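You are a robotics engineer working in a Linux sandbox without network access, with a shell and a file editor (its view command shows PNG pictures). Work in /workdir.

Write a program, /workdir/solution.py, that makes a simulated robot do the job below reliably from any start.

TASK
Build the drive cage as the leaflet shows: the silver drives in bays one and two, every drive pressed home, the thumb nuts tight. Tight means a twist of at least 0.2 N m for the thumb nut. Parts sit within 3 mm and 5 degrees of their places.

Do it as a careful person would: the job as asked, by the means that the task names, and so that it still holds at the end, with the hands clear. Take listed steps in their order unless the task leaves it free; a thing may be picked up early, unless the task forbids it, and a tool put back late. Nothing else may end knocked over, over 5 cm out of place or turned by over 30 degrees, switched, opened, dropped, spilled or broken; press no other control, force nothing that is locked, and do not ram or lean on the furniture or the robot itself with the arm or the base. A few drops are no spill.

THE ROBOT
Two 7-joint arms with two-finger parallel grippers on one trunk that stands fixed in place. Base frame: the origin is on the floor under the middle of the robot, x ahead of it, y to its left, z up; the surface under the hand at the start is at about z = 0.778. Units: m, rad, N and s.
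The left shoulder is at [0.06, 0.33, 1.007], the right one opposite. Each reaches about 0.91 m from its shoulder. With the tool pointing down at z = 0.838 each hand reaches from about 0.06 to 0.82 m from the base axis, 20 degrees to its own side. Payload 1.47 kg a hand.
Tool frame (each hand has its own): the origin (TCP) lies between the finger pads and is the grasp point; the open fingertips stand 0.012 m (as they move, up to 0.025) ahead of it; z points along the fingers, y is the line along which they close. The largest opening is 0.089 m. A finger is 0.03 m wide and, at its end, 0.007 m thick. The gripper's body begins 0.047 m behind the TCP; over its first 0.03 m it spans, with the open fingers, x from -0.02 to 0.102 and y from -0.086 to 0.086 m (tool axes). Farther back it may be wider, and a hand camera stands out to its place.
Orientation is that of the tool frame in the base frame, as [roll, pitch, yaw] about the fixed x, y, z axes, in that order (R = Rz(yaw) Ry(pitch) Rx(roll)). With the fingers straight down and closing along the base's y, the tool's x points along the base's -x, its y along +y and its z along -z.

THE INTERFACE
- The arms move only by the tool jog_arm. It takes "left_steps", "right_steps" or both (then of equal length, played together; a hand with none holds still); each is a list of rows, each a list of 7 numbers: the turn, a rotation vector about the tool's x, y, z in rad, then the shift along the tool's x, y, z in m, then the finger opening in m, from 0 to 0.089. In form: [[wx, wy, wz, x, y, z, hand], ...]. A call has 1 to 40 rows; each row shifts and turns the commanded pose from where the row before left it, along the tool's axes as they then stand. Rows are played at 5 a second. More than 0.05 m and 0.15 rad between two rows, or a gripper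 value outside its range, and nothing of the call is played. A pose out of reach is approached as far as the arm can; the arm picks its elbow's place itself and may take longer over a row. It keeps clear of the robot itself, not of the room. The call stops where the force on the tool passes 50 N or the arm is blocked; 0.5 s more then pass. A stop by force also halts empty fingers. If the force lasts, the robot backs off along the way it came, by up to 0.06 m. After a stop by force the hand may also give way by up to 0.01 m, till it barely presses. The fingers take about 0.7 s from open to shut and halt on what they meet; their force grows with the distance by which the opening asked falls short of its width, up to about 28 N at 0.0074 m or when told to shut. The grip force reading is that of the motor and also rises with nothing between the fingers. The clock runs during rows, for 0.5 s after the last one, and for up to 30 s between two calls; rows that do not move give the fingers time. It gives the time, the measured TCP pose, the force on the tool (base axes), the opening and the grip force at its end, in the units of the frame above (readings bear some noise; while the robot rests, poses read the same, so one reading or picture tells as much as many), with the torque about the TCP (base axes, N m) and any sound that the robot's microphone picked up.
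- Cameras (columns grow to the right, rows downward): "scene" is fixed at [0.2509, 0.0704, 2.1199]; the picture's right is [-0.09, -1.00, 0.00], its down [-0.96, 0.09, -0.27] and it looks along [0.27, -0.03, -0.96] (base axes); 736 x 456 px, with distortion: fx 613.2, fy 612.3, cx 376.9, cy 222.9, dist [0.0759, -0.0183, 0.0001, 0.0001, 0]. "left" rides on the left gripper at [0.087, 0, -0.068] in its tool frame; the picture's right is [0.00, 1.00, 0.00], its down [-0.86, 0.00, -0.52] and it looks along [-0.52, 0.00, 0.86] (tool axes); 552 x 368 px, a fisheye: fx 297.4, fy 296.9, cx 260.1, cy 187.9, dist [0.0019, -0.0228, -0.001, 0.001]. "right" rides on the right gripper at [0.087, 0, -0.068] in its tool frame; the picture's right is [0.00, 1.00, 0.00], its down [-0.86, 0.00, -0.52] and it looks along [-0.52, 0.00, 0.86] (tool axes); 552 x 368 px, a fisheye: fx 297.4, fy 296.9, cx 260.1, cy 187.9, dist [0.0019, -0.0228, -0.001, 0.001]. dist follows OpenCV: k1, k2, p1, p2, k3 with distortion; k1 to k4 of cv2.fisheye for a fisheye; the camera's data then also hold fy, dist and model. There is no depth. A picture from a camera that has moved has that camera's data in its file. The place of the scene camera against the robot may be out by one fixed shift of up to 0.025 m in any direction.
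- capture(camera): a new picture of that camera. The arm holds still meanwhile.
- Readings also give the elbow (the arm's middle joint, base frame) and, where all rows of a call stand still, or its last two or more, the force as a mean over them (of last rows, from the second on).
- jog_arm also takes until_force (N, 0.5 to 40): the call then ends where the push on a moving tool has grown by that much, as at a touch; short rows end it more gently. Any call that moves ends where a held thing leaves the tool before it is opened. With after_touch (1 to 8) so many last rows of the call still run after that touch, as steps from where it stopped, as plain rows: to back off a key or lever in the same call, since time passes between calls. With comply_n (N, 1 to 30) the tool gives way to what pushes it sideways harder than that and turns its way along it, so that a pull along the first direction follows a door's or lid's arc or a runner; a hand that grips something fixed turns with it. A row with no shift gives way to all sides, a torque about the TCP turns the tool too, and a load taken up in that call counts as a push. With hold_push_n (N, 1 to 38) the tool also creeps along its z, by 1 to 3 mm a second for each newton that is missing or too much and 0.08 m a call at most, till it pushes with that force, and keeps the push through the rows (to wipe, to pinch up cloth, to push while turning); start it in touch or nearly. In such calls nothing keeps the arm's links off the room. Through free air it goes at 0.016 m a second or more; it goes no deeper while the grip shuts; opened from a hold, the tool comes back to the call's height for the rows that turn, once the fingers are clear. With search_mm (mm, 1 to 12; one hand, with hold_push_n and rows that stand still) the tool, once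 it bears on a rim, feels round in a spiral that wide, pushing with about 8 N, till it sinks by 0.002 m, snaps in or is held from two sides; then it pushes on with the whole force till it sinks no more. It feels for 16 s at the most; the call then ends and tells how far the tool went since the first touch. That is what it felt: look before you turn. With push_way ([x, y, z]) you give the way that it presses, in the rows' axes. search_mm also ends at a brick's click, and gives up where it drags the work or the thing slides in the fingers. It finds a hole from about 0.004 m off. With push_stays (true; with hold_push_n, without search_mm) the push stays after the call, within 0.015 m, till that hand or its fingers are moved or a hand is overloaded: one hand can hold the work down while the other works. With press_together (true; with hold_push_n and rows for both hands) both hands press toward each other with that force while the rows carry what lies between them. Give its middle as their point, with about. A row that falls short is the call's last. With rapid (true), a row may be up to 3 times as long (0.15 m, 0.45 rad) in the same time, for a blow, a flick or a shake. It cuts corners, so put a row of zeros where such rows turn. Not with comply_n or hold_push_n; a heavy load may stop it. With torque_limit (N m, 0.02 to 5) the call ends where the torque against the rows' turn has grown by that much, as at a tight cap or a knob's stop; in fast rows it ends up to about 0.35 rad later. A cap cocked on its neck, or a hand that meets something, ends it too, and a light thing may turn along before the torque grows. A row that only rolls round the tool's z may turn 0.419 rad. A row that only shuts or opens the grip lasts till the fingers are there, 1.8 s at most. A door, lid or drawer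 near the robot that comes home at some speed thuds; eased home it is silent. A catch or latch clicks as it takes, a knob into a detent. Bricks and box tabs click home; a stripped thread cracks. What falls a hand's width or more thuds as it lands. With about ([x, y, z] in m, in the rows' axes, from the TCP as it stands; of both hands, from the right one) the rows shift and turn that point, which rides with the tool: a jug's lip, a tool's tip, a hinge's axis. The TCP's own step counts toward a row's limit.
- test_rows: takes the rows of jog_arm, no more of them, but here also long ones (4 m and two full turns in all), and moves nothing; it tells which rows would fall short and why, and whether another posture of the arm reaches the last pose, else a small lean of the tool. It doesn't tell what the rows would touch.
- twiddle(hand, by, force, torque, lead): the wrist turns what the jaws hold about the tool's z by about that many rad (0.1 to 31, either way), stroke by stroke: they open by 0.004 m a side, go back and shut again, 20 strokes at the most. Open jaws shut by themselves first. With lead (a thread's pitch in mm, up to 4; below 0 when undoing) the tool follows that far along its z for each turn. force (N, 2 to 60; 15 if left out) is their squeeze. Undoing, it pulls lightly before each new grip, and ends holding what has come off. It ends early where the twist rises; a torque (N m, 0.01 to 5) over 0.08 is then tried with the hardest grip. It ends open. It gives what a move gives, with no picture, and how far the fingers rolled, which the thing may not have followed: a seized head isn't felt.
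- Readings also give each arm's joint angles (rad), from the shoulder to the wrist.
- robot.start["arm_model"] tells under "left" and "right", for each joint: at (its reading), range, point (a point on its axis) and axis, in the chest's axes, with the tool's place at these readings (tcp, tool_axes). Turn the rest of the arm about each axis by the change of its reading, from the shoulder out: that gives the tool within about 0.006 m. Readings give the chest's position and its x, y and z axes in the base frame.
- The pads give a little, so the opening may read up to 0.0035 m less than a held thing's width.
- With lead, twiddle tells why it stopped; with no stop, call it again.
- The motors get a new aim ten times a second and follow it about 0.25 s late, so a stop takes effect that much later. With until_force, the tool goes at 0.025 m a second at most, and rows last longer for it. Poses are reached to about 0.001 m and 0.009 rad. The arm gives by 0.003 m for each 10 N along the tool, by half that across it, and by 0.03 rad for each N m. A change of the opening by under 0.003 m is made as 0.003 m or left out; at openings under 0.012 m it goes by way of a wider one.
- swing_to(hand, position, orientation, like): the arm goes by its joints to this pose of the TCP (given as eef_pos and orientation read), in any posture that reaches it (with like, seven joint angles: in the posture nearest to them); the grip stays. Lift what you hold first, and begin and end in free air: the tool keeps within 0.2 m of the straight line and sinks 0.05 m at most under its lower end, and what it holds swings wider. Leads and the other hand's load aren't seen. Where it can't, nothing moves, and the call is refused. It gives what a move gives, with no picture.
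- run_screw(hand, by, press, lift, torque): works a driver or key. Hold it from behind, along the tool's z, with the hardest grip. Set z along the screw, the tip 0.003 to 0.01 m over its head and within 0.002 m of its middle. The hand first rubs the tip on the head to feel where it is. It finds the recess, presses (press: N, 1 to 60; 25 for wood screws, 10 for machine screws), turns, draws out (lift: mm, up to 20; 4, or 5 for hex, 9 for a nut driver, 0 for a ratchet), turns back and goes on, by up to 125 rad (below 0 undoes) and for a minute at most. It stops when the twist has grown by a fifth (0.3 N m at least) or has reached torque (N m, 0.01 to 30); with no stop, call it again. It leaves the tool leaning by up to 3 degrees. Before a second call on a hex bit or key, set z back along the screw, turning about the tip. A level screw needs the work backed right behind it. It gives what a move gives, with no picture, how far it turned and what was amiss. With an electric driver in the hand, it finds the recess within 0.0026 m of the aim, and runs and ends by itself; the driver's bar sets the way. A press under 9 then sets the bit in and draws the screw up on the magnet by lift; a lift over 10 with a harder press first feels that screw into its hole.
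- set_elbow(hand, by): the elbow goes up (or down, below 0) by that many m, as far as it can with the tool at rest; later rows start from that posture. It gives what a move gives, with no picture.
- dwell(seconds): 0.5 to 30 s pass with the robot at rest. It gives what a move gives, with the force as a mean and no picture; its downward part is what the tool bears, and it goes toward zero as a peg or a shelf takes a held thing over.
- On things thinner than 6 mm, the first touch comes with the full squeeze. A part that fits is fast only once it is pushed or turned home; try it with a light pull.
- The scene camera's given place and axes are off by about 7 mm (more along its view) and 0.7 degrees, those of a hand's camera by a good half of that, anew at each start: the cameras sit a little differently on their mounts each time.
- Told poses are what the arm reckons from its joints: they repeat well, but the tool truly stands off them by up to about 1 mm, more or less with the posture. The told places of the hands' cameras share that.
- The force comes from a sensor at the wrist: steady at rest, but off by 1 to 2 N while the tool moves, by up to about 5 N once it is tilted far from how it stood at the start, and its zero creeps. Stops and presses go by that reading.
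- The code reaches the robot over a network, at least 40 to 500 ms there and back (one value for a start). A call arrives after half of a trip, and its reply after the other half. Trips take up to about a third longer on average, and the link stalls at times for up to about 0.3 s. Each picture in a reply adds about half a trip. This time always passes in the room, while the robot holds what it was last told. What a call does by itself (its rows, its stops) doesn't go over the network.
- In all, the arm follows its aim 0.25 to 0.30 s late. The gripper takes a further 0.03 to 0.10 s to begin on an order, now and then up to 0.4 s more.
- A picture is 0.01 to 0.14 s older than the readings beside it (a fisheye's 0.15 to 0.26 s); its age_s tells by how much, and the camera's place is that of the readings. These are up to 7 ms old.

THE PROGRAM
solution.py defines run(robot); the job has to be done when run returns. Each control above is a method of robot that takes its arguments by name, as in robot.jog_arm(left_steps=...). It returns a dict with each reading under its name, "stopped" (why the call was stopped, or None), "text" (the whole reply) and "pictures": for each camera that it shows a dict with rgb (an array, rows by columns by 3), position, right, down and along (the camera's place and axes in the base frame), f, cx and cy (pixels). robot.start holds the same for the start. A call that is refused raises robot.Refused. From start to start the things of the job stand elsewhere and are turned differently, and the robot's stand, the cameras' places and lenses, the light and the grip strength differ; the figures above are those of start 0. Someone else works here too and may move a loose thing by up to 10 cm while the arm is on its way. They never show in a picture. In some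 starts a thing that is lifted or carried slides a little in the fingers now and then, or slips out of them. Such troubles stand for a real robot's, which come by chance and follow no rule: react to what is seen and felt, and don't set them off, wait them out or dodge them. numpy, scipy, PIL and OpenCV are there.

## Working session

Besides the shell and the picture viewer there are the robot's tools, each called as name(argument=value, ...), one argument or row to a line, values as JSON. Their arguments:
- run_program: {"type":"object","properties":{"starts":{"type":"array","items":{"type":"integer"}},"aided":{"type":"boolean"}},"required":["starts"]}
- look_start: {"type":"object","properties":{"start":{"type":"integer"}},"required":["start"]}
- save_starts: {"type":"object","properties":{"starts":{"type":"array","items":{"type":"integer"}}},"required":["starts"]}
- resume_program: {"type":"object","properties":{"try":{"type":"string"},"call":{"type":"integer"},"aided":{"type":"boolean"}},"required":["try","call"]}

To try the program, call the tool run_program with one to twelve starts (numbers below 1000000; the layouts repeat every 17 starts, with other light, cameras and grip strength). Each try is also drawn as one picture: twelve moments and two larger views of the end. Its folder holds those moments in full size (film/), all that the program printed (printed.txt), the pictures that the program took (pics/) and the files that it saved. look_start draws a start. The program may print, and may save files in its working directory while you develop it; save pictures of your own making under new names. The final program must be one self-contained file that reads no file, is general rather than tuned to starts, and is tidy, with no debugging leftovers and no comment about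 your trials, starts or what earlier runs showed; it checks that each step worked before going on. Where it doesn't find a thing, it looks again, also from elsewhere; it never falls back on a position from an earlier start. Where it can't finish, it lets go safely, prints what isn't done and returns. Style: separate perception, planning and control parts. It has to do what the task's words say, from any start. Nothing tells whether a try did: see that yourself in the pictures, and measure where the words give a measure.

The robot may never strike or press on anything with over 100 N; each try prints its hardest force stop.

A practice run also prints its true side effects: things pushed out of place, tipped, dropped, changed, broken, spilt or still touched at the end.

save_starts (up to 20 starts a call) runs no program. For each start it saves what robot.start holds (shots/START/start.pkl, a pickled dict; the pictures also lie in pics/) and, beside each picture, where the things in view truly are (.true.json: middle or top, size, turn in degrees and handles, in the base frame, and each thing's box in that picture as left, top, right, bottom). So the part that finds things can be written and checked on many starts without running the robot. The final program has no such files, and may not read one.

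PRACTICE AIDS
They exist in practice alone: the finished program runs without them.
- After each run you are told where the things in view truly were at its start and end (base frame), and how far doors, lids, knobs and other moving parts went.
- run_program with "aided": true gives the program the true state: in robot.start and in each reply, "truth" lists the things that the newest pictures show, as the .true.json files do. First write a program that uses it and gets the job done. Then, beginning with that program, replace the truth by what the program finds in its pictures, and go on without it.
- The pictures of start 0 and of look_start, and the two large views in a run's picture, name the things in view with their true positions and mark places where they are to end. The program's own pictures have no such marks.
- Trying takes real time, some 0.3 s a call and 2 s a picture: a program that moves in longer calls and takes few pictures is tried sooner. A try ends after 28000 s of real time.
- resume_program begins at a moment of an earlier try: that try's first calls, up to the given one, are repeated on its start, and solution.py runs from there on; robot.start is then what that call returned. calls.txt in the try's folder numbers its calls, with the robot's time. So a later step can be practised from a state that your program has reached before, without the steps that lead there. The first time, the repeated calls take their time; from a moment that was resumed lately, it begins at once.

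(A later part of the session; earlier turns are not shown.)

```bash
cd /workdir && sed -n 1,420p src/80_job.py
```

```text
# ----------------------------------------------------------------------------
# The job
# ----------------------------------------------------------------------------

class Builder:
    def __init__(self, robot):
        self.rig = Rig(robot)
        self.arms = list(self.rig.arms.values())
        self.planner = Planner(self.arms)
        self.scene, self.steps, self.rounds = None, list(LEAFLET), 0

    # Moving about

    def straighten(self, arm):
        """Brings an elbow that has strayed back upright, with the tool staying where it is."""
        stray = arm.kinematics.stray(arm.joints)
        if stray > 0.6 and self.planner.can_straighten(arm):
            #D log('  straighten',arm.side,'%.1f'%stray,arm.joints)
            with contextlib.suppress(Trouble):
                arm.swing(arm.target)
        if arm.kinematics.stray(arm.joints) > 1.3:
            #D log('  elbow',arm.side,'%.1f'%arm.kinematics.stray(arm.joints),arm.joints)
            arm.raise_elbow()

    def go(self, arm, goal, opening):
        """Takes a free way to the goal, and tells whether there is one."""
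        if (np.array(apart(arm.target, goal)) < (0.5, 0.3)).all() and opening == arm.opening:
            return True
        #D t0=_time.time()
        route = self.planner.route(arm, goal, opening)
        if route is None:
            #D log('  no way',arm.side,fmt(goal))
            return False
        #D n=len(route)
        while route:
            self.straighten(arm)
            stretch = arm.kinematics.upright_stretch(arm.joints, route)
            route = route[len(stretch):]
            if arm.play(stretch, opening, rest=0 if route else 3):
                raise Trouble(f"the {arm.side} arm was stopped on its way")
        #D log('  move',arm.side,fmt(goal),n,'rows %.1fs'%(_time.time()-t0),'err %.1f'%apart(goal,arm.pose)[0],arm.joints)
        return True

    def reach(self, arm, goal, opening):
        """The same, but the other arm goes home if it is in the way."""
        other = self.planner.other(arm)
        return self.go(arm, goal, opening) or (other.held is None and self.go(other, other.home, other.opening)
                                               and self.go(arm, goal, opening))

    def move(self, arm, goal, opening=None):
        if not self.reach(arm, goal, arm.opening if opening is None else opening):
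            raise Trouble(f"the {arm.side} hand finds no free way")

    def rise(self, arm):
        """Goes straight up till the hand and what it holds are clear. Tells why it stopped, if it did."""
        pose = self.planner.clear_above(arm, arm.load() if arm.held else arm.body())
        return arm.play(creep(arm.target, pose, 5), until_force=20)

    def withdraw(self, arm):
        """Draws the empty fingers back along their length till they are clear."""
        hand, obstacles = hand_boxes(arm.width), self.planner.obstacles() + self.planner.other(arm).boxes()
        for back in range(30, 150, 10):
            if hand.moved(drawn_back(arm.target, back)).gap(obstacles) > 14:
                break
        arm.play(glide(arm.target, drawn_back(arm.target, back), 15), rest=3)

    # Looking

    def survey_views(self, offset):
        views = []
        for arm in self.arms:
            self.move(self.planner.other(arm), self.planner.other(arm).home)
            for pose in self.planner.vantages(arm, offset):
                self.move(arm, pose, SURVEY_OPENING)
                views.append(arm.look())
        return views

    def survey(self):
        for arm in self.arms:
            arm.play(glide(arm.target, at_height(arm.target, 350)), SURVEY_OPENING)
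        views = []
        for arm in self.arms:
            arm.swing(arm.home)
            arm.play([], rest=3)
            views.append(arm.look())
        for offset in (0, 50):
            views += self.survey_views(offset)
            survey = Survey(views, SURVEY_OPENING)
            if not survey.missing():
                self.scene = self.planner.scene = Scene(survey.itemised())
                return
        raise Trouble("not found: " + ", ".join(survey.missing()))

    def look_for(self, thing, seat):
        """Looks from many sides for a lost thing, and keeps the hands out of where it might be."""
        height = thing.hull().corners()[..., 2].max()
        self.planner.beware_of(thing, height)
        for arm in self.arms:
            self.rise(arm)
        while height > 20 and any(arm.boxes().gap(self.planner.unknown) < 9 for arm in self.arms):
            height -= 10
            self.planner.beware_of(thing, height)
        middle, views = apply(thing.pose, thing.shape.middle()), []
        for _ in range(2):
            self.rounds += 1
            for arm in self.arms:
                self.move(self.planner.other(arm), self.planner.other(arm).home)
                for pose in () if arm.held else self.planner.viewpoints(arm, np.r_[middle[:2], 30], 23 * self.rounds % 60 - 30):
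                    if self.go(arm, pose, 89):
                        views.append(arm.look())
            #D log('LOCATE',thing.name,fmt(thing.pose),len(views)); note_locate(thing,seat,len(views))
            if views and self.scene.locate(views, thing, seat):
                #D log('FOUND',thing.name,fmt(thing.pose),truth_near(thing))
                self.planner.beware_of(None)
                return
        raise Trouble(f"the {thing.name} is not to be seen")

    # Taking and leaving parts

    def grasp(self, part, pick):
        """Shuts the fingers on a part, after a last look at it."""
        arm, giver = pick.arm, self.planner.other(pick.arm)
        self.move(arm, pick.hover, pick.grip.opening)
        relative = inverse(giver.pose @ part.pose if part.holder else part.pose) @ pick.pose
        views = [arm.look(), giver.look()] if part.holder else [arm.look()]
        self.scene.confirm(views, part)
        pose = part.pose_in(views[0]) @ relative
        hover = pose @ inverse(pick.pose) @ pick.hover
        advance = max(fingertip(pick.grip.width) - fingertip(pick.grip.opening), 0)
        way = [*glide(arm.target, hover), *creep(hover, pose, 4)]
        if pick.grip.shallow:
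            way += creep(pose, drawn_back(pose, -advance - 4), 1.5)
        stopped = arm.play(way, until_force=4 if pick.grip.shallow else 6)
        if not stopped or difference(pose, arm.pose)[2] > -4:
            #D log('  at',difference(pose,arm.pose)[:3],bool(stopped))
            arm.play([drawn_back(arm.pose, advance)] if stopped else [], rest=1)
            arm.play([], pick.grip.width - 11, rest=1)
            #D log('  grip',part.name,arm.width,arm.force)
            if -3.5 < arm.width - pick.grip.width < 6:
                return
            arm.play([], pick.grip.opening, rest=1)
        arm.play(glide(arm.target, hover))
        raise Lost(part, "was missed by the fingers")

    def take(self, part, pick):
        self.grasp(part, pick)
        pick.arm.hold(part, pick.grip)
        if self.rise(pick.arm):
            self.let_go(pick.arm)
            raise Lost(part, "is caught on something")

    def let_go(self, arm, gap=6):
        arm.part_with()
        arm.play([], arm.width + gap, rest=1)
        self.withdraw(arm)

    def put_down(self, arm, pose):
        """Sets the held part on the table, with the tool about at that pose."""
        self.move(arm, raised(pose, 45))
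        arm.play(creep(arm.target, raised(pose, -4), 3), until_force=6)
        self.let_go(arm, 12)

    def hand_over(self, giver, part, seat):
        """Passes a part to the other hand so that it can be fitted, or else lays it down to be taken afresh."""
        meeting = self.planner.meeting(giver, part, seat, part.pose, giver.width)
        if meeting is None:
            self.put_down(giver, self.planner.resting_place(giver, part))
            raise Lost(part, "had to be put down")
        offer, pick = meeting
        #D log('HAND OVER',fmt(offer),fmt(pick.pose))
        self.move(pick.arm, pick.arm.home)
        self.move(giver, offer)
        pick.pose, pick.hover = (giver.pose @ inverse(offer) @ pose for pose in (pick.pose, pick.hover))
        self.grasp(part, pick)
        giver.held = None
        pick.arm.hold(part, pick.grip)
        giver.play([], giver.width + 10, rest=1)
        self.withdraw(giver)
        self.move(giver, giver.home)

    # Fitting a part

    def watch(self, worker, part, seat, held):
        """Brings the other hand to where it sees the part go in."""
        kind, watcher = KINDS[part.name], self.planner.other(worker)
        seated = self.scene.cage.pose @ seat @ inverse(held)
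        poses = [raised(seated, kind.entry + ARRIVAL - seat[2, 3]), self.planner.lowest_release(part, seated, kind.grip.width)]
        target = apply(self.scene.cage.pose, (*seat[:2, 3] * (part.name == "nut"), kind.entry))
        for pose in itertools.islice(self.planner.watching(watcher, worker, poses, target), 8):
            if (np.array(apart(watcher.target, pose)) < (8, 3)).all() or self.reach(watcher, pose, 89):
                return watcher
        raise Trouble("there is no room for the second hand to watch")

    def fetch(self, part, seat):
        pick = self.planner.direct_pick(part, seat)
        if pick is None:
            pick = self.planner.loose_pick(part, seat)
        else:
            held = inverse(pick.grip.pose)
            way = self.planner.placing(pick.arm, part, seat, held, pick.grip.width)[0]
            self.scene.confirm([self.watch(pick.arm, part, way, held).look()], self.scene.cage)
        #D log('PART',part.name,pick.arm.side,fmt(pick.pose),'%.1f'%pick.grip.width,pick.grip.opening,pick.grip.shallow)
        self.take(part, pick)

    def tool_for(self, part, seat, height):
        """The tool's pose that has the held part over its seat, its underside at that height."""
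        return self.scene.cage.pose @ at_height(seat, height) @ inverse(part.pose)

    def height_of(self, arm, part):
        return (inverse(self.scene.cage.pose) @ arm.pose @ part.pose)[2, 3]

    def line_up(self, arm, part, seat):
        watcher, height = self.watch(arm, part, seat, part.pose), KINDS[part.name].entry + 4
        for _ in range(4):
            self.scene.measure_held([arm.look(), watcher.look()], part)
            goal = self.tool_for(part, seat, height)
            #D log('  line up',difference(arm.pose,goal)*[1,1,1,57,57,57])
            close = (np.array(apart(at_height(arm.pose, goal[2, 3]), goal)) < (1.5, 1)).all() and apart(arm.pose, goal)[0] < 4
            arm.play(glide(arm.target, goal, 6), rest=2, until_force=8)
            if close:
                return

    def lower(self, arm, part, height, stride, **options):
        """Lowers the held part toward a height. Tells why it stopped, if it did."""
        stopped = arm.play(creep(arm.target, raised(arm.target, height - self.height_of(arm, part)), stride), **options)
        #D log('  lower',part.name,'%.1f'%self.height_of(arm,part),'%.1f'%height,arm.force,bool(stopped))
        return stopped

    def enter(self, arm, part):
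        """Lowers the lined-up part till its guides have it, feeling round where it catches. Tells whether they have."""
        engaged = KINDS[part.name].engaged
        for _ in range(3):
            if self.lower(arm, part, engaged - 2, 2, until_force=5) and self.height_of(arm, part) > engaged:
                arm.feel_in(3)
                #D log('  search','%.1f'%self.height_of(arm,part))
            if self.height_of(arm, part) < engaged + 0.5:
                return True
            if self.height_of(arm, part) > KINDS[part.name].entry - 3:
                break
        return False

    def insert(self, arm, part, seat):
        kind = KINDS[part.name]
        self.move(arm, self.tool_for(part, seat, kind.entry + ARRIVAL))
        for _ in range(3):
            self.line_up(arm, part, seat)
            if self.enter(arm, part):
                break
            self.lower(arm, part, kind.entry + 4, 3, until_force=8)
        else:
            raise Trouble(f"the {part.name} does not go in")
        seated = raised(arm.target, seat[2, 3] - self.height_of(arm, part))
        release = seat[2, 3] + (self.planner.lowest_release(part, seated, arm.width) - seated)[2, 3]
        if part.name != "nut":
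            self.lower(arm, part, release, 4, until_force=8, comply_n=2)
        arm.target = arm.pose
        self.let_go(arm)
        self.scene.find_in_guides([arm.look(), self.planner.other(arm).look()], part, seat)

    def press(self, part, seat):
        """Presses a part home with the shut fingers, and feels that it sits at its height.

        One that stands proud is rubbed till it sinks; so is the cover, which may hang on one rod unnoticed.
        """
        kind, standing = KINDS[part.name], max((inverse(self.scene.cage.pose @ seat) @ part.pose)[2, 3], 0)
        point = apply(self.scene.cage.pose @ seat, kind.press) + fingertip(0) * Z
        arm, over = self.planner.upright(point + (standing + 12) * Z, 0, part)
        self.move(arm, over, 0)
        touched = arm.play(creep(over, at_height(over, point[2] - 5), 2.5), until_force=3)
        #D log('  touch','%.1f'%(arm.pose[2,3]-point[2]),arm.force,self.rig.heard())
        for attempt in range(3 if touched else 0):
            if attempt:
                arm.feel_in(2)
            arm.play([], rest=10, hold_push_n=kind.force)
            #D log('  press','%.1f'%(arm.pose[2,3]-point[2]),arm.force,self.rig.heard())
            if arm.pose[2, 3] < point[2] + 2 and (attempt or part.name != "cover"):
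                break
        height, arm.target = arm.pose[2, 3] - point[2], arm.pose
        self.withdraw(arm)
        if not touched or abs(height) > 2.8:
            raise Lost(part, "does not sit at its height")

    def screw_down(self, nut, seat):
        """Runs a nut down its rod, stroke by stroke, and tightens it."""
        point = apply(self.scene.cage.pose @ at_height(seat, seat[2, 3] + 28), np.zeros(3))
        arm, over = self.planner.upright(point + 25 * Z, 36, nut)
        self.move(self.planner.other(arm), self.planner.other(arm).home)
        self.move(arm, over, 36)
        if arm.play(creep(over, raised(over, -25), 4), until_force=5):
            raise Lost(nut, "is in the fingers' way")
        for _ in range(14):
            arm.roll(-2.2, 34)
            arm.play([], 0, rest=1)
            #D log('  stroke',arm.width,arm.force,arm.pose[:3,3]-point)
            if abs(arm.width - KINDS["nut"].grip.width) > 3:
                raise Lost(nut, "is not between the fingers")
            if arm.roll(2.2, 0, torque_limit=0.12):
                break
            arm.play([], 34, rest=1)
        tight = arm.twiddle(by=5, lead=0.8, torque=0.28)
        #D log('  twiddle',self.rig.text[-160:].replace('\n',' '))
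        arm.play([], 36, rest=1)
        self.withdraw(arm)
        self.scene.find_in_guides([arm.look()], nut, seat)
        if not tight:
            raise Trouble("the nut is not tight")

    # The steps

    def set_floor(self):
        floor, site = self.scene.cage, self.planner.site()
        #D log('SITE',fmt(floor.pose),'->',fmt(site))
        picks = [] if site is floor.pose else self.planner.floor_picks(site)
        if picks:
            self.take(floor, picks[0])
            self.put_down(picks[0].arm, site @ picks[0].grip.pose)
            floor.pose = site

    def fit(self, part, seat):
        """Takes a part on from wherever it is till it is fast in its seat."""
        while not self.scene.is_in_guides(part, seat):
            if part.holder is None:
                self.fetch(part, seat)
            arm = self.rig.arms[part.holder]
            placing = self.planner.placing(arm, part, seat, part.pose, arm.width)
            if placing is None:
                self.hand_over(arm, part, seat)
            else:
                self.insert(arm, part, placing[0])
        (self.screw_down if part.name == "nut" else self.press)(part, seat)
        self.scene.absorb(part, seat)

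    def persist(self, step, *arguments):
        """Tries a step again after trouble, having first looked for what was lost."""
        lost = None
        for _ in range(8):
            try:
                if lost is not None:
                    self.look_for(lost, arguments[1] if lost in arguments[:1] else None)
                    lost = None
                return step(*arguments)
            except Trouble as trouble:
                #D log('TROUBLE',trouble)
                print(f"Trying again: {trouble}.")
                if isinstance(trouble, Lost) and trouble.thing.holder is None:
                    lost = trouble.thing
        raise Trouble("no further try is left")

    def build(self):
        self.survey()
        self.persist(self.set_floor)
        while self.steps:
            name, seat = self.steps[0]
            part = min(self.scene.named(name), key=lambda part: apart(part.pose, self.scene.cage.pose)[0])
            self.persist(self.fit, part, seat)
            del self.steps[0]

    def retire(self):
        """Sets down whatever is still held, on the bare table if it can, and takes the hands clear."""
        for arm in self.arms:
            with contextlib.suppress(Trouble):
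                if arm.held is not None:
                    self.put_down(arm, self.planner.resting_place(arm, arm.held))
            with contextlib.suppress(Trouble):
                if arm.held is not None:
                    arm.play(creep(arm.target, at_height(arm.target, 10), 4), until_force=5)
                    self.let_go(arm)
        for arm in self.arms:
            with contextlib.suppress(Trouble):
                self.rise(arm)
                self.move(arm, arm.home)


def run(robot):
    builder = Builder(robot)
    try:
        builder.build()
        print("The cage is built, with its drives pressed home and its nuts tight.")
    except Exception as error:
        #D import traceback; log('GAVE UP',traceback.format_exc())
        left = Counter(name for name, _ in builder.steps)
        print(f"Stopping: {error}. Not fitted: " + ", ".join(f"{name} ({count})" for name, count in left.items()) + ".")
    builder.retire()
```

```bash
cd /workdir && cat src/40_planning.py
```

```text
# ----------------------------------------------------------------------------
# Planning: reach, clearance and routes
# ----------------------------------------------------------------------------

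class Kinematics:
    """An arm's joints, from the model that the robot gives, solved with the elbow upright."""

    MOVING = [0, 1, 3, 4, 5, 6]
    LEAN = 45

    def __init__(self, start, side):
        model = start["arm_model"][side]
        chest = np.array(start["chest position"]) * 1000 - TABLE_HEIGHT * Z
        self.zero, self.limits = np.array(model["at"]), np.array(model["range"])
        self.points, self.axes = np.array(model["point"]) * 1000 + chest, unit(np.array(model["axis"]))
        rotation = Rotation.from_matrix(np.array(model["tool_axes"]).T).as_matrix()
        self.tool = make_pose(rotation, np.array(model["tcp"]) * 1000 + chest)

    def forward(self, joints):
        """The tool's pose, and a point and the direction of each joint's axis."""
        rotation, offset, points, axes = np.eye(3), np.zeros(3), [], []
        for point, axis, angle in zip(self.points, self.axes, joints - self.zero):
            points.append(rotation @ point + offset)
            axes.append(rotation @ axis)
            rotation = rotation @ rotation_of(axis * angle)
            offset = points[-1] - rotation @ point
        return make_pose(rotation, offset) @ self.tool, np.array(points), np.array(axes)

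    def guess(self, pose):
        wrist = pose[:3, 3] - 247 * pose[:3, 2] - self.points[0]
        bend = np.interp(np.linalg.norm(wrist), (300, 550, 720), (2.7, 1.9, 0.8))
        lean = 1.6 - np.arcsin(unit(wrist)[2]) - 0.54 * bend
        joints = np.array([np.arctan2(wrist[1], wrist[0]) * np.sign(self.axes[0, 2]), lean, 0, bend, 0, 1.2, 0])
        for index, goal, moved in ((4, -pose[:3, 2], lambda tool: -tool[:3, 2]),
                                   (5, -pose[:3, 2], lambda tool: -tool[:3, 2]),
                                   (6, pose[:3, 0], lambda tool: tool[:3, 0])):
            tool, _, axes = self.forward(joints)
            now, wanted = np.cross(axes[index], moved(tool)), np.cross(axes[index], goal)
            joints[index] += np.arctan2(np.cross(now, wanted) @ axes[index], now @ wanted)
        return joints

    def slopes(self, joints, pose):
        """How the tool moves with each joint, and how far it has to go to a pose."""
        tool, points, axes = self.forward(joints)
        error = np.r_[pose[:3, 3] - tool[:3, 3], 300 * cv2.Rodrigues(pose[:3, :3] @ tool[:3, :3].T)[0][:, 0]]
        return np.c_[np.cross(axes, tool[:3, 3] - points), 300 * axes], error

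    def solve(self, pose, near=None):
        """The joints for a pose, or None where it lies out of easy reach."""
        joints = self.guess(pose) if near is None else near * [1, 1, 0, 1, 1, 1, 1]
        for _ in range(30):
            slopes, error = self.slopes(joints, pose)
            if np.linalg.norm(error) < 0.5:
                if near is None:
                    joints[[4, 6]] = (joints[[4, 6]] + np.pi) % (2 * np.pi) - np.pi
                return joints if self.ease(joints) > 0 else None
            slopes = slopes[self.MOVING]
            step = np.linalg.solve(slopes @ slopes.T + 30 * np.eye(6), slopes @ error)
            joints[self.MOVING] += step * min(1, 0.5 / np.abs(step).max())
        return None

    def ease(self, joints):
        """How far the joints are from their limits, a straight or folded elbow and a straight wrist, in rad."""
        return min((joints - self.limits[:, 0]).min() - 0.1, (self.limits[:, 1] - joints).min() - 0.1,
                   1.9 - abs(joints[0]), joints[3] - 0.65, 2.95 - joints[3], joints[5] - 0.2, 2.6 - joints[5])

    def stray(self, joints):
        """How far the elbow leans aside or the shoulder is twisted, as a share of what routes allow for."""
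        points = self.forward(joints)[1]
        lean = (points[3] - points[1]) @ unit(np.cross(Z, points[5] - points[1]))
        return max(abs(lean) / self.LEAN, abs(joints[2]))

    def upright_stretch(self, joints, route):
        """The first part of a route, till the elbow strays as the arm turns each joint as little as it can."""
        for count, pose in enumerate(route):
            for _ in range(2):
                slopes, error = self.slopes(joints, pose)
                joints = joints + np.linalg.lstsq(slopes.T, error, rcond=1e-4)[0]
            if count > 1 and self.stray(joints) > 1:
                return route[:count]
        return route

    def links(self, joints):
        """Boxes round the upper arm, the forearm and the wrist."""
        points = self.forward(joints)[1]
        poses, halves = [], []
        for start, end, radius in ((points[1], points[3], 60), (points[3], points[5], 50), (points[5], points[6], 42)):
            along = unit(end - start)
            across = unit(np.cross(along, Z + 1e-3 * X))
            poses.append(make_pose(np.c_[along, across, np.cross(along, across)], (start + end) / 2))
            halves.append((np.linalg.norm(end - start) / 2 + 0.8 * radius, radius, radius))
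        return Boxes(poses, halves)


def eased(count):
    """Fractions of a way that is begun and ended slowly."""
    steps = np.arange(1, count + 1) / count
    return steps * steps * (3 - 2 * steps)


def glide(start, end, stride=30.0):
    """Poses along the straight way from one pose to another, the first left out."""
    change, (length, angle) = difference(start, end), apart(start, end)
    return [start @ nudge(change * part) for part in eased(int(1.5 * max(length / stride, angle / 7)) + 1)]


def creep(start, end, stride, degrees=3.0):
    """The same way in even steps."""
    change, (length, angle) = difference(start, end), apart(start, end)
    count = int(max(length / stride, angle / degrees)) + 1
    return [start @ nudge(change * step / count) for step in range(1, count + 1)]


def aim(camera, target, distance, azimuth, elevation, spin=0.0):
    """The tool pose from which the camera has the target in the middle of its picture, turned by spin."""
    eye = shift(*target) @ turn(Z, azimuth - 90) @ turn(X, elevation + 90) @ turn(Z, spin)
    return drawn_back(eye, distance) @ inverse(camera.pose)


class Space:
    """The room that one arm has, with a body on its wrist, between the obstacles."""

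    def __init__(self, kinematics, body, obstacles, margin=8.0):
        self.kinematics, self.body, self.obstacles, self.margin = kinematics, body, obstacles, margin

    def gap(self, poses):
        return self.body.moved(poses).gap(self.obstacles, self.margin + 1)

    def joints(self, pose, near=None):
        """The joints for a pose, or None if the arm does not reach it or has no room there."""
        joints = self.kinematics.solve(pose, near)
        if joints is None or self.kinematics.links(joints).gap(self.obstacles, 11) < 10:
            return None
        return joints

    def admits(self, *poses):
        """The joints at the first of some neighbouring poses, if the arm and body have room at all of them."""
        joints = self.joints(poses[0]) if self.gap(poses) >= self.margin else None
        if joints is None or any(self.joints(pose, joints) is None for pose in poses[1:]):
            return None
        return joints


class Router:
    """Finds a way between two poses: out from the first, across at some height, and in to the second.

    A load is kept low and away from other things, so that little comes of it if it falls.
    """

    SIDESTEPS = [shift()] + [shift(*spin[:3, 0] * length) for spin in spins(45) for length in (100, 170)]

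    def __init__(self, space, load=None, things=None):
        self.space, self.load, self.things = space, load, things
        self.solved, self.checked = {}, {}

    def joints(self, pose):
        if pose.tobytes() not in self.solved:
            self.solved[pose.tobytes()] = self.space.kinematics.solve(pose)
        return self.solved[pose.tobytes()]

    def between(self, start, end, fractions):
        """Poses on the straight line, turning the way that the joints can."""
        first, change = self.joints(start), self.joints(end) - self.joints(start)
        if apart(start, end)[1] < 30 and np.abs(change).max() < 2:
            return [start @ nudge(difference(start, end) * part) for part in fractions]
        ends = [self.space.kinematics.forward(first + change * part)[0] for part in (0, 1)]
        errors = [difference(tool, pose) * [0, 0, 0, 1, 1, 1] for tool, pose in zip(ends, (start, end))]
        return [make_pose(self.space.kinematics.forward(first + change * part)[0][:3, :3],
                          start[:3, 3] + (end - start)[:3, 3] * part)
                @ nudge(errors[0] + (errors[1] - errors[0]) * part) for part in fractions]

    def steps(self, start, end, stride):
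        turned = np.abs(self.joints(end) - self.joints(start))
        angle = max(np.radians(apart(start, end)[1]), turned.max(), turned[[0, 4, 6]].sum())
        return max(apart(start, end)[0] / stride, angle / 0.135)

    def is_free(self, start, end):
        key = start.tobytes() + end.tobytes()
        if key not in self.checked:
            self.checked[key] = self.joints(start) is not None and self.joints(end) is not None and self.has_room(start, end)
        return self.checked[key]

    def has_room(self, start, end):
        poses = self.between(start, end, np.linspace(0, 1, int(self.steps(start, end, 14)) + 2))
        needed = min([self.space.margin] + [gap - 0.5 for pose, gap in self.ends if pose is start or pose is end])
        if self.space.gap(poses) < needed:
            return False
        joints = self.joints(start)
        for pose in poses[3::3] + poses[-1:]:
            joints = self.space.joints(pose, joints)
            if joints is None:
                return False
        return np.abs(joints - self.joints(end)).max() < 0.5

    def cost(self, way):
        if self.load is None:
            return np.linalg.norm(np.diff([pose[:3, 3] for pose in way], axis=0), axis=1).sum() + 15 * len(way)
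        points = np.array([apply(pose, self.load) for pose in way])
        lengths = np.linalg.norm(np.diff(points, axis=0), axis=1)
        along = points[:-1, None] + np.diff(points, axis=0)[:, None] * (np.arange(8)[:, None] + 0.5) / 8
        nearest = self.things.distances(along * [1, 1, 0] + 5 * Z).min(0).reshape(-1, 8)
        risks = 1 + along[..., 2] / 60 + 5 * np.clip(1 - nearest / 80, 0, 1)
        return lengths @ risks.mean(1) + 40 * len(way)

    def ways(self, start, goal):
        highs = max(start[2, 3], goal[2, 3]) + np.array([0, 50, 90, 130, 180])
        yield [start, goal]
        for low, high in [*zip(highs, highs), *itertools.product([start[2, 3]], highs)]:
            first, last = at_height(start, low), at_height(goal, high)
            for out, back in itertools.product(self.SIDESTEPS, repeat=2):
                way = [start, first, out @ first, back @ at_height(goal, low), back @ last, last, goal]
                kept = [pose for before, pose in zip(way, way[1:-1])
                        if np.abs(pose - before).max() > 1e-6 and np.abs(pose - goal).max() > 1e-6]
                yield [start, *kept, goal]

    def plain_way(self, start, goal):
        if self.load is None and self.is_free(start, goal):
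            return [start, goal]
        for way in sorted(self.ways(start, goal), key=self.cost):
            legs = list(zip(way, way[1:]))
            if all(self.is_free(*leg) for leg in [legs[0], *legs[::-1]]):
                return way
        return None

    def branch(self, tree, toward, length):
        """Adds to a tree of ways a free leg toward a pose, no longer than so many steps. Gives the new way, if any."""
        way = min(tree, key=lambda way: self.steps(way[-1], toward, 14))
        share = length / max(self.steps(way[-1], toward, 14), length)
        pose = toward if share == 1 else self.between(way[-1], toward, [share])[0]
        if not self.is_free(way[-1], pose) or self.space.gap(pose) < self.space.margin:
            return None
        tree.append(way + [pose])
        return tree[-1]

    def winding_way(self, start, goal):
        """Grows trees of free legs from both ends, toward poses drawn by lot, till they meet."""
        lots, trees = np.random.default_rng(0), [[[start]], [[goal]]]
        for _ in range(1500):
            trees.reverse()
            near = trees[0][lots.integers(len(trees[0]))][-1]
            toward = shift(*lots.normal((-30, 0, 50), 90)) @ near @ nudge(lots.normal(0, (0, 0, 0, 0.3, 0.3, 0.8)))
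            out = self.joints(toward) is not None and self.branch(trees[0], toward, 8)
            back = out and self.branch(trees[1], out[-1], 8)
            while back and back[-1] is not out[-1]:
                back = self.branch(trees[1], out[-1], 8)
            if back:
                way = out + back[-2::-1]
                return self.shortened(way if way[0] is start else way[::-1])
        return None

    def shortened(self, way):
        if len(way) < 3:
            return way
        last = next((index for index in range(len(way) - 1, 1, -1) if self.is_free(way[0], way[index])), 1)
        return way[:1] + self.shortened(way[last:])

    def route(self, start, joints, goal, stride):
        """The poses to play, or None if no way is free."""
        self.solved[start.tobytes()] = joints
        self.ends = [(pose, self.space.gap(pose)) for pose in (start, goal)]
        if self.joints(goal) is None or self.space.joints(goal) is None or self.ends[1][1] < 0:
            return None
        way = self.plain_way(start, goal) or self.winding_way(start, goal)
        if way is None:
            return None
        poses = [start]
        for first, last in zip(way, way[1:]):
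            for pose in self.between(first, last, eased(int(1.5 * self.steps(first, last, stride)) + 2)):
                poses += creep(poses[-1], pose, 43, 7.8)
        return poses[1:]
```

```bash
cd /workdir && cat src/50_choices.py
```

```text
# ----------------------------------------------------------------------------
# Planning: which hand, which grip, and from where to look
# ----------------------------------------------------------------------------

SURVEY_OPENING = 60
ARRIVAL = 22
STEEPEST = 70

# Where the left camera is aimed to survey the table (x, y, distance, azimuth, elevation); the right one mirrors it.
VANTAGES = [(400, 330, 340, 0, 71), (540, 400, 340, 30, 74), (680, 300, 340, 0, 84), (790, 100, 380, 0, 107),
            (640, 40, 340, 0, 84), (520, 0, 320, 70, 69), (380, 30, 340, 0, 74), (520, 120, 320, -70, 69)]


def fitting_grips(kind):
    """The grips with which a part can be fitted: either way round, and leaning where that is allowed."""
    tips = shift(z=fingertip(kind.grip.width))
    return [Grip(raised(kind.grip.pose @ spin @ tips @ turn(Y, lean) @ inverse(tips), 15 * abs(np.sin(np.radians(lean)))),
                 kind.grip.width) for lean in kind.leans for spin in spins(180)]


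def loose_grips(part):
    """Pinches from above on any one solid box of a part, however it lies: the surest hold first."""
    hull, symmetries, found = part.shape.hull, KINDS[part.name].symmetries, []
    solids = zip(part.shape.boxes.poses, hull.halves)
    pad = np.array(list(itertools.product((-12, -6, 0, 6, 12), [0], -np.arange(0.5, 30))))
    for (box, half), axis, angle in itertools.product(solids, range(3), range(0, 360, 15)):
        frame = box @ make_pose(np.roll(np.eye(3), axis - 1, axis=0))
        across, width, along = 2 * np.roll(half, 1 - axis)
        lean = min(180 - tilt_of(part.pose @ symmetry @ frame @ turn(Y, angle)) for symmetry in symmetries)
        if width > 82 or lean > STEEPEST:
            continue
        places = [np.linspace(1 - size / 2, size / 2 - 1, 7) if size > 8 else [-size / 2 - 5, 0.8 - size / 2, size / 2 - 0.8, size / 2 + 5]
                  for size in (across, along)]
        for x, z in itertools.product(*places):
            tips = frame @ shift(x, 0, z) @ turn(Y, angle)
            touching = Boxes([box], [half]).distances(apply(tips, pad))[0] == 0
            if touching.sum() < 5:
                continue
            pose = drawn_back(tips, fingertip(width))
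            lever = np.linalg.norm(apply(tips, pad[touching].mean(0)) - part.shape.middle())
            for play in (12, 6, 3):
                if (hand_boxes(width + 1.5) + hand_boxes(min(width + play, 89))).moved(pose).gap(hull, 1) > 0.3:
                    cost = (lever + lean) / 40 + 0.4 / np.sqrt(touching.mean()) + 3 / play
                    found += [(cost, Grip(pose @ spin, width, play, -pad[touching, 2].min() < 6)) for spin in spins(180)]
                    break
    slants = NUT_SLANTS if part.name == "nut" and tilt_of(part.pose) > 60 else []
    return slants + [grip for _, grip in sorted(found, key=lambda entry: entry[0])]


def between_hands(taking, middle, outward):
    """In the giving hand's frame: a frame at a part's middle, with the two wrists above it to the left and right."""
    left = unit(taking[:3, 2] - Z) * outward
    up = unit(np.cross(np.cross(left, -taking[:3, 2] - Z + 1e-3 * X), left))
    return make_pose(np.c_[np.cross(left, up), left, up], middle)


class Pick:
    """A hand with a grip, and the tool's poses at the part and short of it."""

    def __init__(self, arm, grip, pose, hover, joints):
        self.arm, self.grip, self.pose, self.hover, self.joints = arm, grip, pose, hover, joints


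class Planner:
    """Makes the choices that depend on where things are. Until there is a scene it keeps high over the table."""

    TABLE = Boxes.spanning(((150, 1100), (-800, 900), (-50, 0)))
    UNSEEN = Boxes.spanning(((150, 1100), (-800, 900), (0, 140)), ((790, 1100), (-400, 400), (0, 270)))

    def __init__(self, arms):
        self.arms, self.scene, self.lost, self.unknown = arms, None, None, Boxes()
        self.at_home = {arm: (hand_boxes(89).moved(arm.home)
                              + arm.kinematics.links(arm.kinematics.solve(arm.home))).grown(25) for arm in arms}

    def other(self, arm):
        return besides(self.arms, arm)[0]

    def obstacles(self, *left_out):
        """The table, the things on it, and the room's wall at its right end, with room for the elbow to lean."""
        edge = -520 if self.scene is None else self.scene.named("wall rack")[0].pose[1, 3] - 425
        wall = Boxes.spanning(((100, 1100), (edge - 100, edge), (0, 900)),
                              ((-500, 100), (edge - 100, edge + Kinematics.LEAN), (0, 900)))
        room = self.TABLE + self.unknown + wall
        return room + (self.UNSEEN if self.scene is None else hull_of(self.scene.others(self.lost, *left_out)))

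    def beware_of(self, thing, height=0):
        """Keeps the hands above that height round where a lost thing was; with None, nothing is lost any more."""
        self.lost, self.unknown = thing, Boxes()
        if thing is not None:
            x, y, _ = apply(thing.pose, thing.shape.middle())
            self.unknown = Boxes.spanning(((x - 110, x + 110), (y - 110, y + 110), (0, height)))

    def space(self, arm, opening):
        other = self.other(arm)
        obstacles = self.obstacles() + other.boxes().grown(0 if other.held else 15)
        return Space(arm.kinematics, arm.body() + hand_boxes(opening), obstacles)

    def can_straighten(self, arm):
        """Whether there is room to swing the joints to their upright posture for the present pose."""
        kinematics, space = arm.kinematics, self.space(arm, arm.opening)
        upright, here = kinematics.solve(arm.target), inverse(kinematics.forward(arm.joints)[0]) @ arm.target
        if upright is None:
            return False
        postures = np.linspace(arm.joints, upright, 12)
        gaps = [kinematics.links(joints).gap(space.obstacles, 5) for joints in postures]
        return min(gaps) > gaps[0] - 5 and space.gap([kinematics.forward(joints)[0] @ here for joints in postures]) > 7

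    def route(self, arm, goal, opening):
        space = self.space(arm, opening)
        if arm.held is None:
            return Router(space).route(arm.target, arm.joints, goal, 42)
        load = arm.held.hull().corners().mean((0, 1))
        return Router(space, load, hull_of(self.scene.things)).route(arm.target, arm.joints, goal, 30)

    def vantages(self, arm, offset):
        poses = [aim(arm.camera, np.array([x - offset, (y - offset) * arm.outward, 0]), distance,
                     (azimuth + offset / 2) * arm.outward, elevation) for x, y, distance, azimuth, elevation in VANTAGES]
        space = Space(arm.kinematics, hand_boxes(SURVEY_OPENING), self.obstacles())
        return [pose for pose in poses if space.admits(pose) is not None]

    def reach_for(self, arm, part, grip, pose):
        """A pick at that tool pose, if the open hand can get there along its fingers."""
        hand = hand_boxes(grip.opening) + hand_boxes(grip.width)
        space = Space(arm.kinematics, hand, self.obstacles(part) + self.at_home[self.other(arm)], 0.8)
        if space.gap(pose) < space.margin:
            return None
        everything = self.obstacles()
        for back in range(40, 130, 10):
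            if hand.moved(drawn_back(pose, back)).gap(everything) > 10:
                way = [drawn_back(pose, back * share) for share in (0, 0.25, 0.5, 0.75, 1)]
                joints = space.admits(*way) if space.joints(raised(pose, 40)) is not None else None
                return None if joints is None else Pick(arm, grip, pose, drawn_back(pose, back), joints)
        return None

    def lowest_release(self, part, seated, width):
        """The lowest pose over the seated one at which the fingers have room to let go."""
        hand, obstacles = hand_boxes(width) + hand_boxes(width + 6), self.obstacles(part)
        for height in range(110):
            if hand.moved(raised(seated, height)).gap(obstacles, 3) > 1.2:
                return raised(seated, height)
        return raised(seated, 110)

    def strain(self, arm, *postures):
        """How awkward it is to go through these joint angles."""
        ease = min(arm.kinematics.ease(joints) for joints in postures)
        turning = np.abs(np.diff([joints[6] for joints in postures])).sum()
        return (4 * max(0.5 - ease, 0) + 0.15 * turning
                + sum(0.1 * abs(joints[6]) + 2 * max(joints[0], 0) for joints in postures))

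    def placing(self, arm, part, seat, held, width):
        """The seat turned the easiest way for a part held so, with the joints there; None if it cannot go in."""
        kind, found = KINDS[part.name], []
        space = Space(arm.kinematics, hand_boxes(width), self.obstacles(part) + self.at_home[self.other(arm)], 1.0)
        for symmetry in kind.symmetries:
            seated = self.scene.cage.pose @ seat @ symmetry @ inverse(held)
            if tilt_of(seated) < 130 or arm.kinematics.solve(seated) is None:
                continue
            release = self.lowest_release(part, seated, width)
            joints = space.admits(release, raised(seated, kind.entry + ARRIVAL - seat[2, 3]))
            if joints is not None and (release - seated)[2, 3] + seat[2, 3] < min(kind.engaged, seat[2, 3] + 45):
                found.append((seat @ symmetry, joints))
        return min(found, key=lambda way: self.strain(arm, way[1]), default=None)

    def direct_pick(self, part, seat):
        """The easiest pick after which the same hand can fit the part."""
        kind, options = KINDS[part.name], []
        for arm, grip in itertools.product(self.arms, fitting_grips(kind)):
            picks = [self.reach_for(arm, part, grip, part.pose @ symmetry @ grip.pose) for symmetry in kind.symmetries]
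            placing = any(picks) and self.placing(arm, part, seat, inverse(grip.pose), grip.width)
            if placing:
                options += [(self.strain(arm, pick.joints, placing[1]) + (180 - tilt_of(grip.pose)) / 15, pick)
                            for pick in filter(None, picks)]
        return min(options, key=lambda option: option[0])[1] if options else None

    def loose_picks(self, part):
        arms = sorted(self.arms, key=lambda arm: apart(arm.home, part.pose)[0])
        for grip, arm in itertools.product(loose_grips(part), arms):
            poses = [part.pose @ symmetry @ grip.pose for symmetry in KINDS[part.name].symmetries]
            picks = [self.reach_for(arm, part, grip, pose) for pose in poses if 180 - tilt_of(pose) < STEEPEST]
            if any(picks):
                yield min(filter(None, picks), key=lambda pick: self.strain(arm, pick.joints) - tilt_of(pick.pose) / 10)

    def loose_pick(self, part, seat):
        """A pick of any sort: for choice one after which the part can be fitted or passed to the other hand."""
        tried = []
        for pick in itertools.islice(self.loose_picks(part), 80):
            hold = pick.arm, part, seat, inverse(pick.grip.pose), pick.grip.width
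            if self.placing(*hold) or self.meeting(*hold):
                return pick
            tried.append(pick)
        if not tried:
            raise Trouble(f"neither hand can take the {part.name} where it lies")
        return tried[0]

    def resting_place(self, arm, part):
        """The tool's pose that leaves the held part on the bare table, face down, turned and with room all round."""
        level, things = levelled(part.shape, arm.pose @ part.pose), hull_of(self.scene.others(part))
        level = shift(*-apply(level, part.shape.middle())[:2]) @ level
        spots = np.array(list(itertools.product(range(280, 601, 20), range(-360, 401, 20), [5])))
        costs = (np.linalg.norm(spots[:, :2] - arm.pose[:2, 3], axis=1) + np.linalg.norm(spots[:, :2] - (450, 0), axis=1)
                 + 10 * np.maximum(140 - things.distances(spots).min(0), 0))
        space = Space(arm.kinematics, arm.body(), self.obstacles(part) + self.at_home[self.other(arm)])
        for spot, yaw in itertools.product(spots[np.argsort(costs)[:150]], (90, -90, 45, -45, 0)):
            pose = shift(*spot[:2]) @ turn(Z, yaw) @ level @ inverse(part.pose)
            if space.admits(raised(pose, 45)) is not None and space.joints(pose) is not None:
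                return pose
        raise Trouble(f"there is no room to put the {part.name} down")

    def meeting_places(self, part):
        """Frames in which the hands may meet: low, over the bare table and with the wrists up for choice."""
        things = hull_of(self.scene.others(part))
        spots = np.array(list(itertools.product(range(300, 601, 50), range(-200, 201, 50), (90, 140, 190))))
        risks = spots[:, 2] / 60 + 5 * np.clip(1 - things.distances(spots * [1, 1, 0] + 5 * Z).min(0) / 120, 0, 1) + np.abs(spots[:, 1]) / 200
        turns = itertools.product((0, -30, 30), (0, -30, 30, -60, 60, -90, 90, -135, 135, 180), (0, -20, 20))
        places = [(risk + np.abs(angles).sum() / 40, spot, angles) for angles in turns for spot, risk in zip(spots, risks)]
        return [shift(*spot) @ turn(Z, yaw) @ turn(Y, pitch) @ turn(X, roll)
                for _, spot, (yaw, pitch, roll) in sorted(places, key=lambda place: place[0])[:3000]]

    def meeting(self, giver, part, seat, held, width):
        """The pose at which a hand can offer a part held so, and the other hand's pick there; None if there is none."""
        taker, kind, takings = self.other(giver), KINDS[part.name], []
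        giving_hand = hand_boxes(width) + hand_boxes(min(width + 10, 89))
        for grip in (Grip(drawn_back(grip.pose, short), grip.width) for short in (0, 2.5) for grip in fitting_grips(kind)):
            hand = hand_boxes(grip.opening) + hand_boxes(grip.width)
            poses = [held @ symmetry @ grip.pose for symmetry in kind.symmetries]
            poses = [pose for pose in poses if hand.moved([drawn_back(pose, back) for back in (0, 25, 50)]).gap(giving_hand) > 2.5]
            if poses and len(takings) < 4 and self.placing(taker, part, seat, inverse(grip.pose), grip.width):
                takings += [(grip, pose, between_hands(pose, apply(held, part.shape.middle()), giver.outward)) for pose in poses]
        obstacles = self.obstacles(part)
        giving = Space(giver.kinematics, giving_hand + part.shape.hull.moved(held), obstacles, 22)
        for place, (grip, taking, frame) in itertools.product(self.meeting_places(part) if takings else (), takings):
            offer = place @ inverse(frame)
            pose, hover = offer @ taking, drawn_back(offer @ taking, 50)
            joints = giving.admits(offer, drawn_back(offer, 40))
            if joints is not None and giver.kinematics.ease(joints) > 0.2:
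                space = Space(taker.kinematics, hand_boxes(grip.opening), obstacles + giver.kinematics.links(joints).grown(10), 15)
                joints = space.admits(pose, hover)
                if joints is not None and taker.kinematics.ease(joints) > 0.2:
                    return offer, Pick(taker, grip, pose, hover, joints)
        return None

    def clear_above(self, arm, body):
        """The pose straight above at which a body on the tool is clear of everything."""
        obstacles = self.obstacles()
        for height in range(0, 260, 4):
            pose = raised(arm.target, height)
            if body.moved(pose).gap(obstacles) > 10 or arm.kinematics.solve(raised(pose, 8), arm.joints) is None:
                break
        return pose

    def upright(self, point, opening, part):
        """The arm and the pose, fingers down, with which a point on the cage is reached most easily."""
        options = []
        for arm, heading in itertools.product(self.arms, range(0, 360, 15)):
            pose = tool_pose(point, heading)
            joints = Space(arm.kinematics, hand_boxes(opening), self.obstacles(part), 1.0).admits(pose, raised(pose, 40))
            if joints is not None:
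                away = np.array(apart(arm.target, pose)) @ (0.005, 0.02)
                options.append((self.strain(arm, joints) + away, arm, pose))
        if not options:
            raise Trouble(f"neither hand reaches the {part.name} in the cage")
        return min(options, key=lambda option: option[0])[1:]

    def viewpoints(self, arm, target, swing):
        """Poses from which a hand's camera sees the target from several sides, as near as there is room."""
        space = Space(arm.kinematics, hand_boxes(89), self.obstacles() + self.at_home[self.other(arm)], 12)
        for azimuth, elevation in ((0, 50), (60, 45), (120, 45), (180, 55), (-60, 55), (-120, 55), (90, 80)):
            for distance in range(240, 460, 40):
                poses = [aim(arm.camera, target, distance, (azimuth + swing) * arm.outward, elevation, spin)
                         for spin in range(0, 360, 45)]
                options = [(self.strain(arm, joints), pose)
                           for pose in poses for joints in [space.admits(pose)] if joints is not None]
                if options:
                    yield min(options, key=lambda option: option[0])[1]
                    break

    def watching(self, arm, worker, poses, target):
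        """Poses from which the idle hand sees the target from the side, while the other works at these poses."""
        working = hand_boxes(30).moved(poses)
        for pose in poses:
            working += worker.kinematics.links(worker.kinematics.solve(pose))
        space = Space(arm.kinematics, hand_boxes(89), self.obstacles() + working.grown(25), 12)
        closing = np.degrees(np.arctan2(*poses[0][1::-1, 1]))

        def cost(choice):
            distance, azimuth, elevation, spin = choice
            askew = abs((azimuth - closing + 90) % 180 - 90)
            return (abs(askew - 25) / 25 + (elevation - 30) / 15 + (distance - 250) / 50 + abs(spin) / 60
                    + abs(azimuth - 70 * arm.outward) / 100)

        choices = itertools.product((250, 285, 330), np.arange(0, 181, 15) * arm.outward, (30, 42), (0, -45, 45, -90, 90))
        for choice in sorted(choices, key=cost):
            pose = aim(arm.camera, target, *choice)
            eye = apply(pose, arm.camera.pose[:3, 3])
            joints = None if hand_boxes(30).moved(poses[0]).hide(eye, target[None]).any() else space.admits(pose)
            if joints is not None and arm.kinematics.ease(joints) > 0.25:
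                yield pose

    def site(self):
        """Where the cage is best built: before the robot, its numbers toward it, with room all round."""
        floor = self.scene.cage
        plate = Boxes.spanning(((-76, 76), (-58, 58), (0, 130)))
        wishes = [(thing.hull(), 70 if "rack" in thing.name else 55) for thing in self.scene.others(floor)]
        middle = np.array([self.scene.named("divider rack")[0].pose[0, 3] / 2 + 170, 0])

        def cost(pose):
            crowding = sum(max(wish - plate.moved(pose).gap(hull, wish), 0) ** 2 for hull, wish in wishes)
            return crowding / 4 + np.linalg.norm(pose[:2, 3] - middle) + 3 * abs(yaw_of(pose) + 90)

        sites = [shift(x, y) @ turn(Z, -90) for x in range(330, 531, 15) for y in range(-150, 181, 15)]
        best = min(sites, key=cost)
        return floor.pose if cost(floor.pose) < cost(best) + 70 else best

    def floor_picks(self, site):
        """The picks by a rod with which the floor can be set on the site, the easiest first."""
        floor, options = self.scene.cage, []
        for arm, (x, y), spin in itertools.product(self.arms, RODS, spins(180)):
            grip = Grip(tool_pose((x, y, 107), np.degrees(np.arctan2(y, x)) + 90) @ spin, 4.3)
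            pick = self.reach_for(arm, floor, grip, floor.pose @ grip.pose)
            placing = self.reach_for(arm, floor, grip, site @ grip.pose)
            if pick and placing:
                options.append((self.strain(arm, pick.joints, placing.joints), pick))
        return [pick for _, pick in sorted(options, key=lambda option: option[0])]
```

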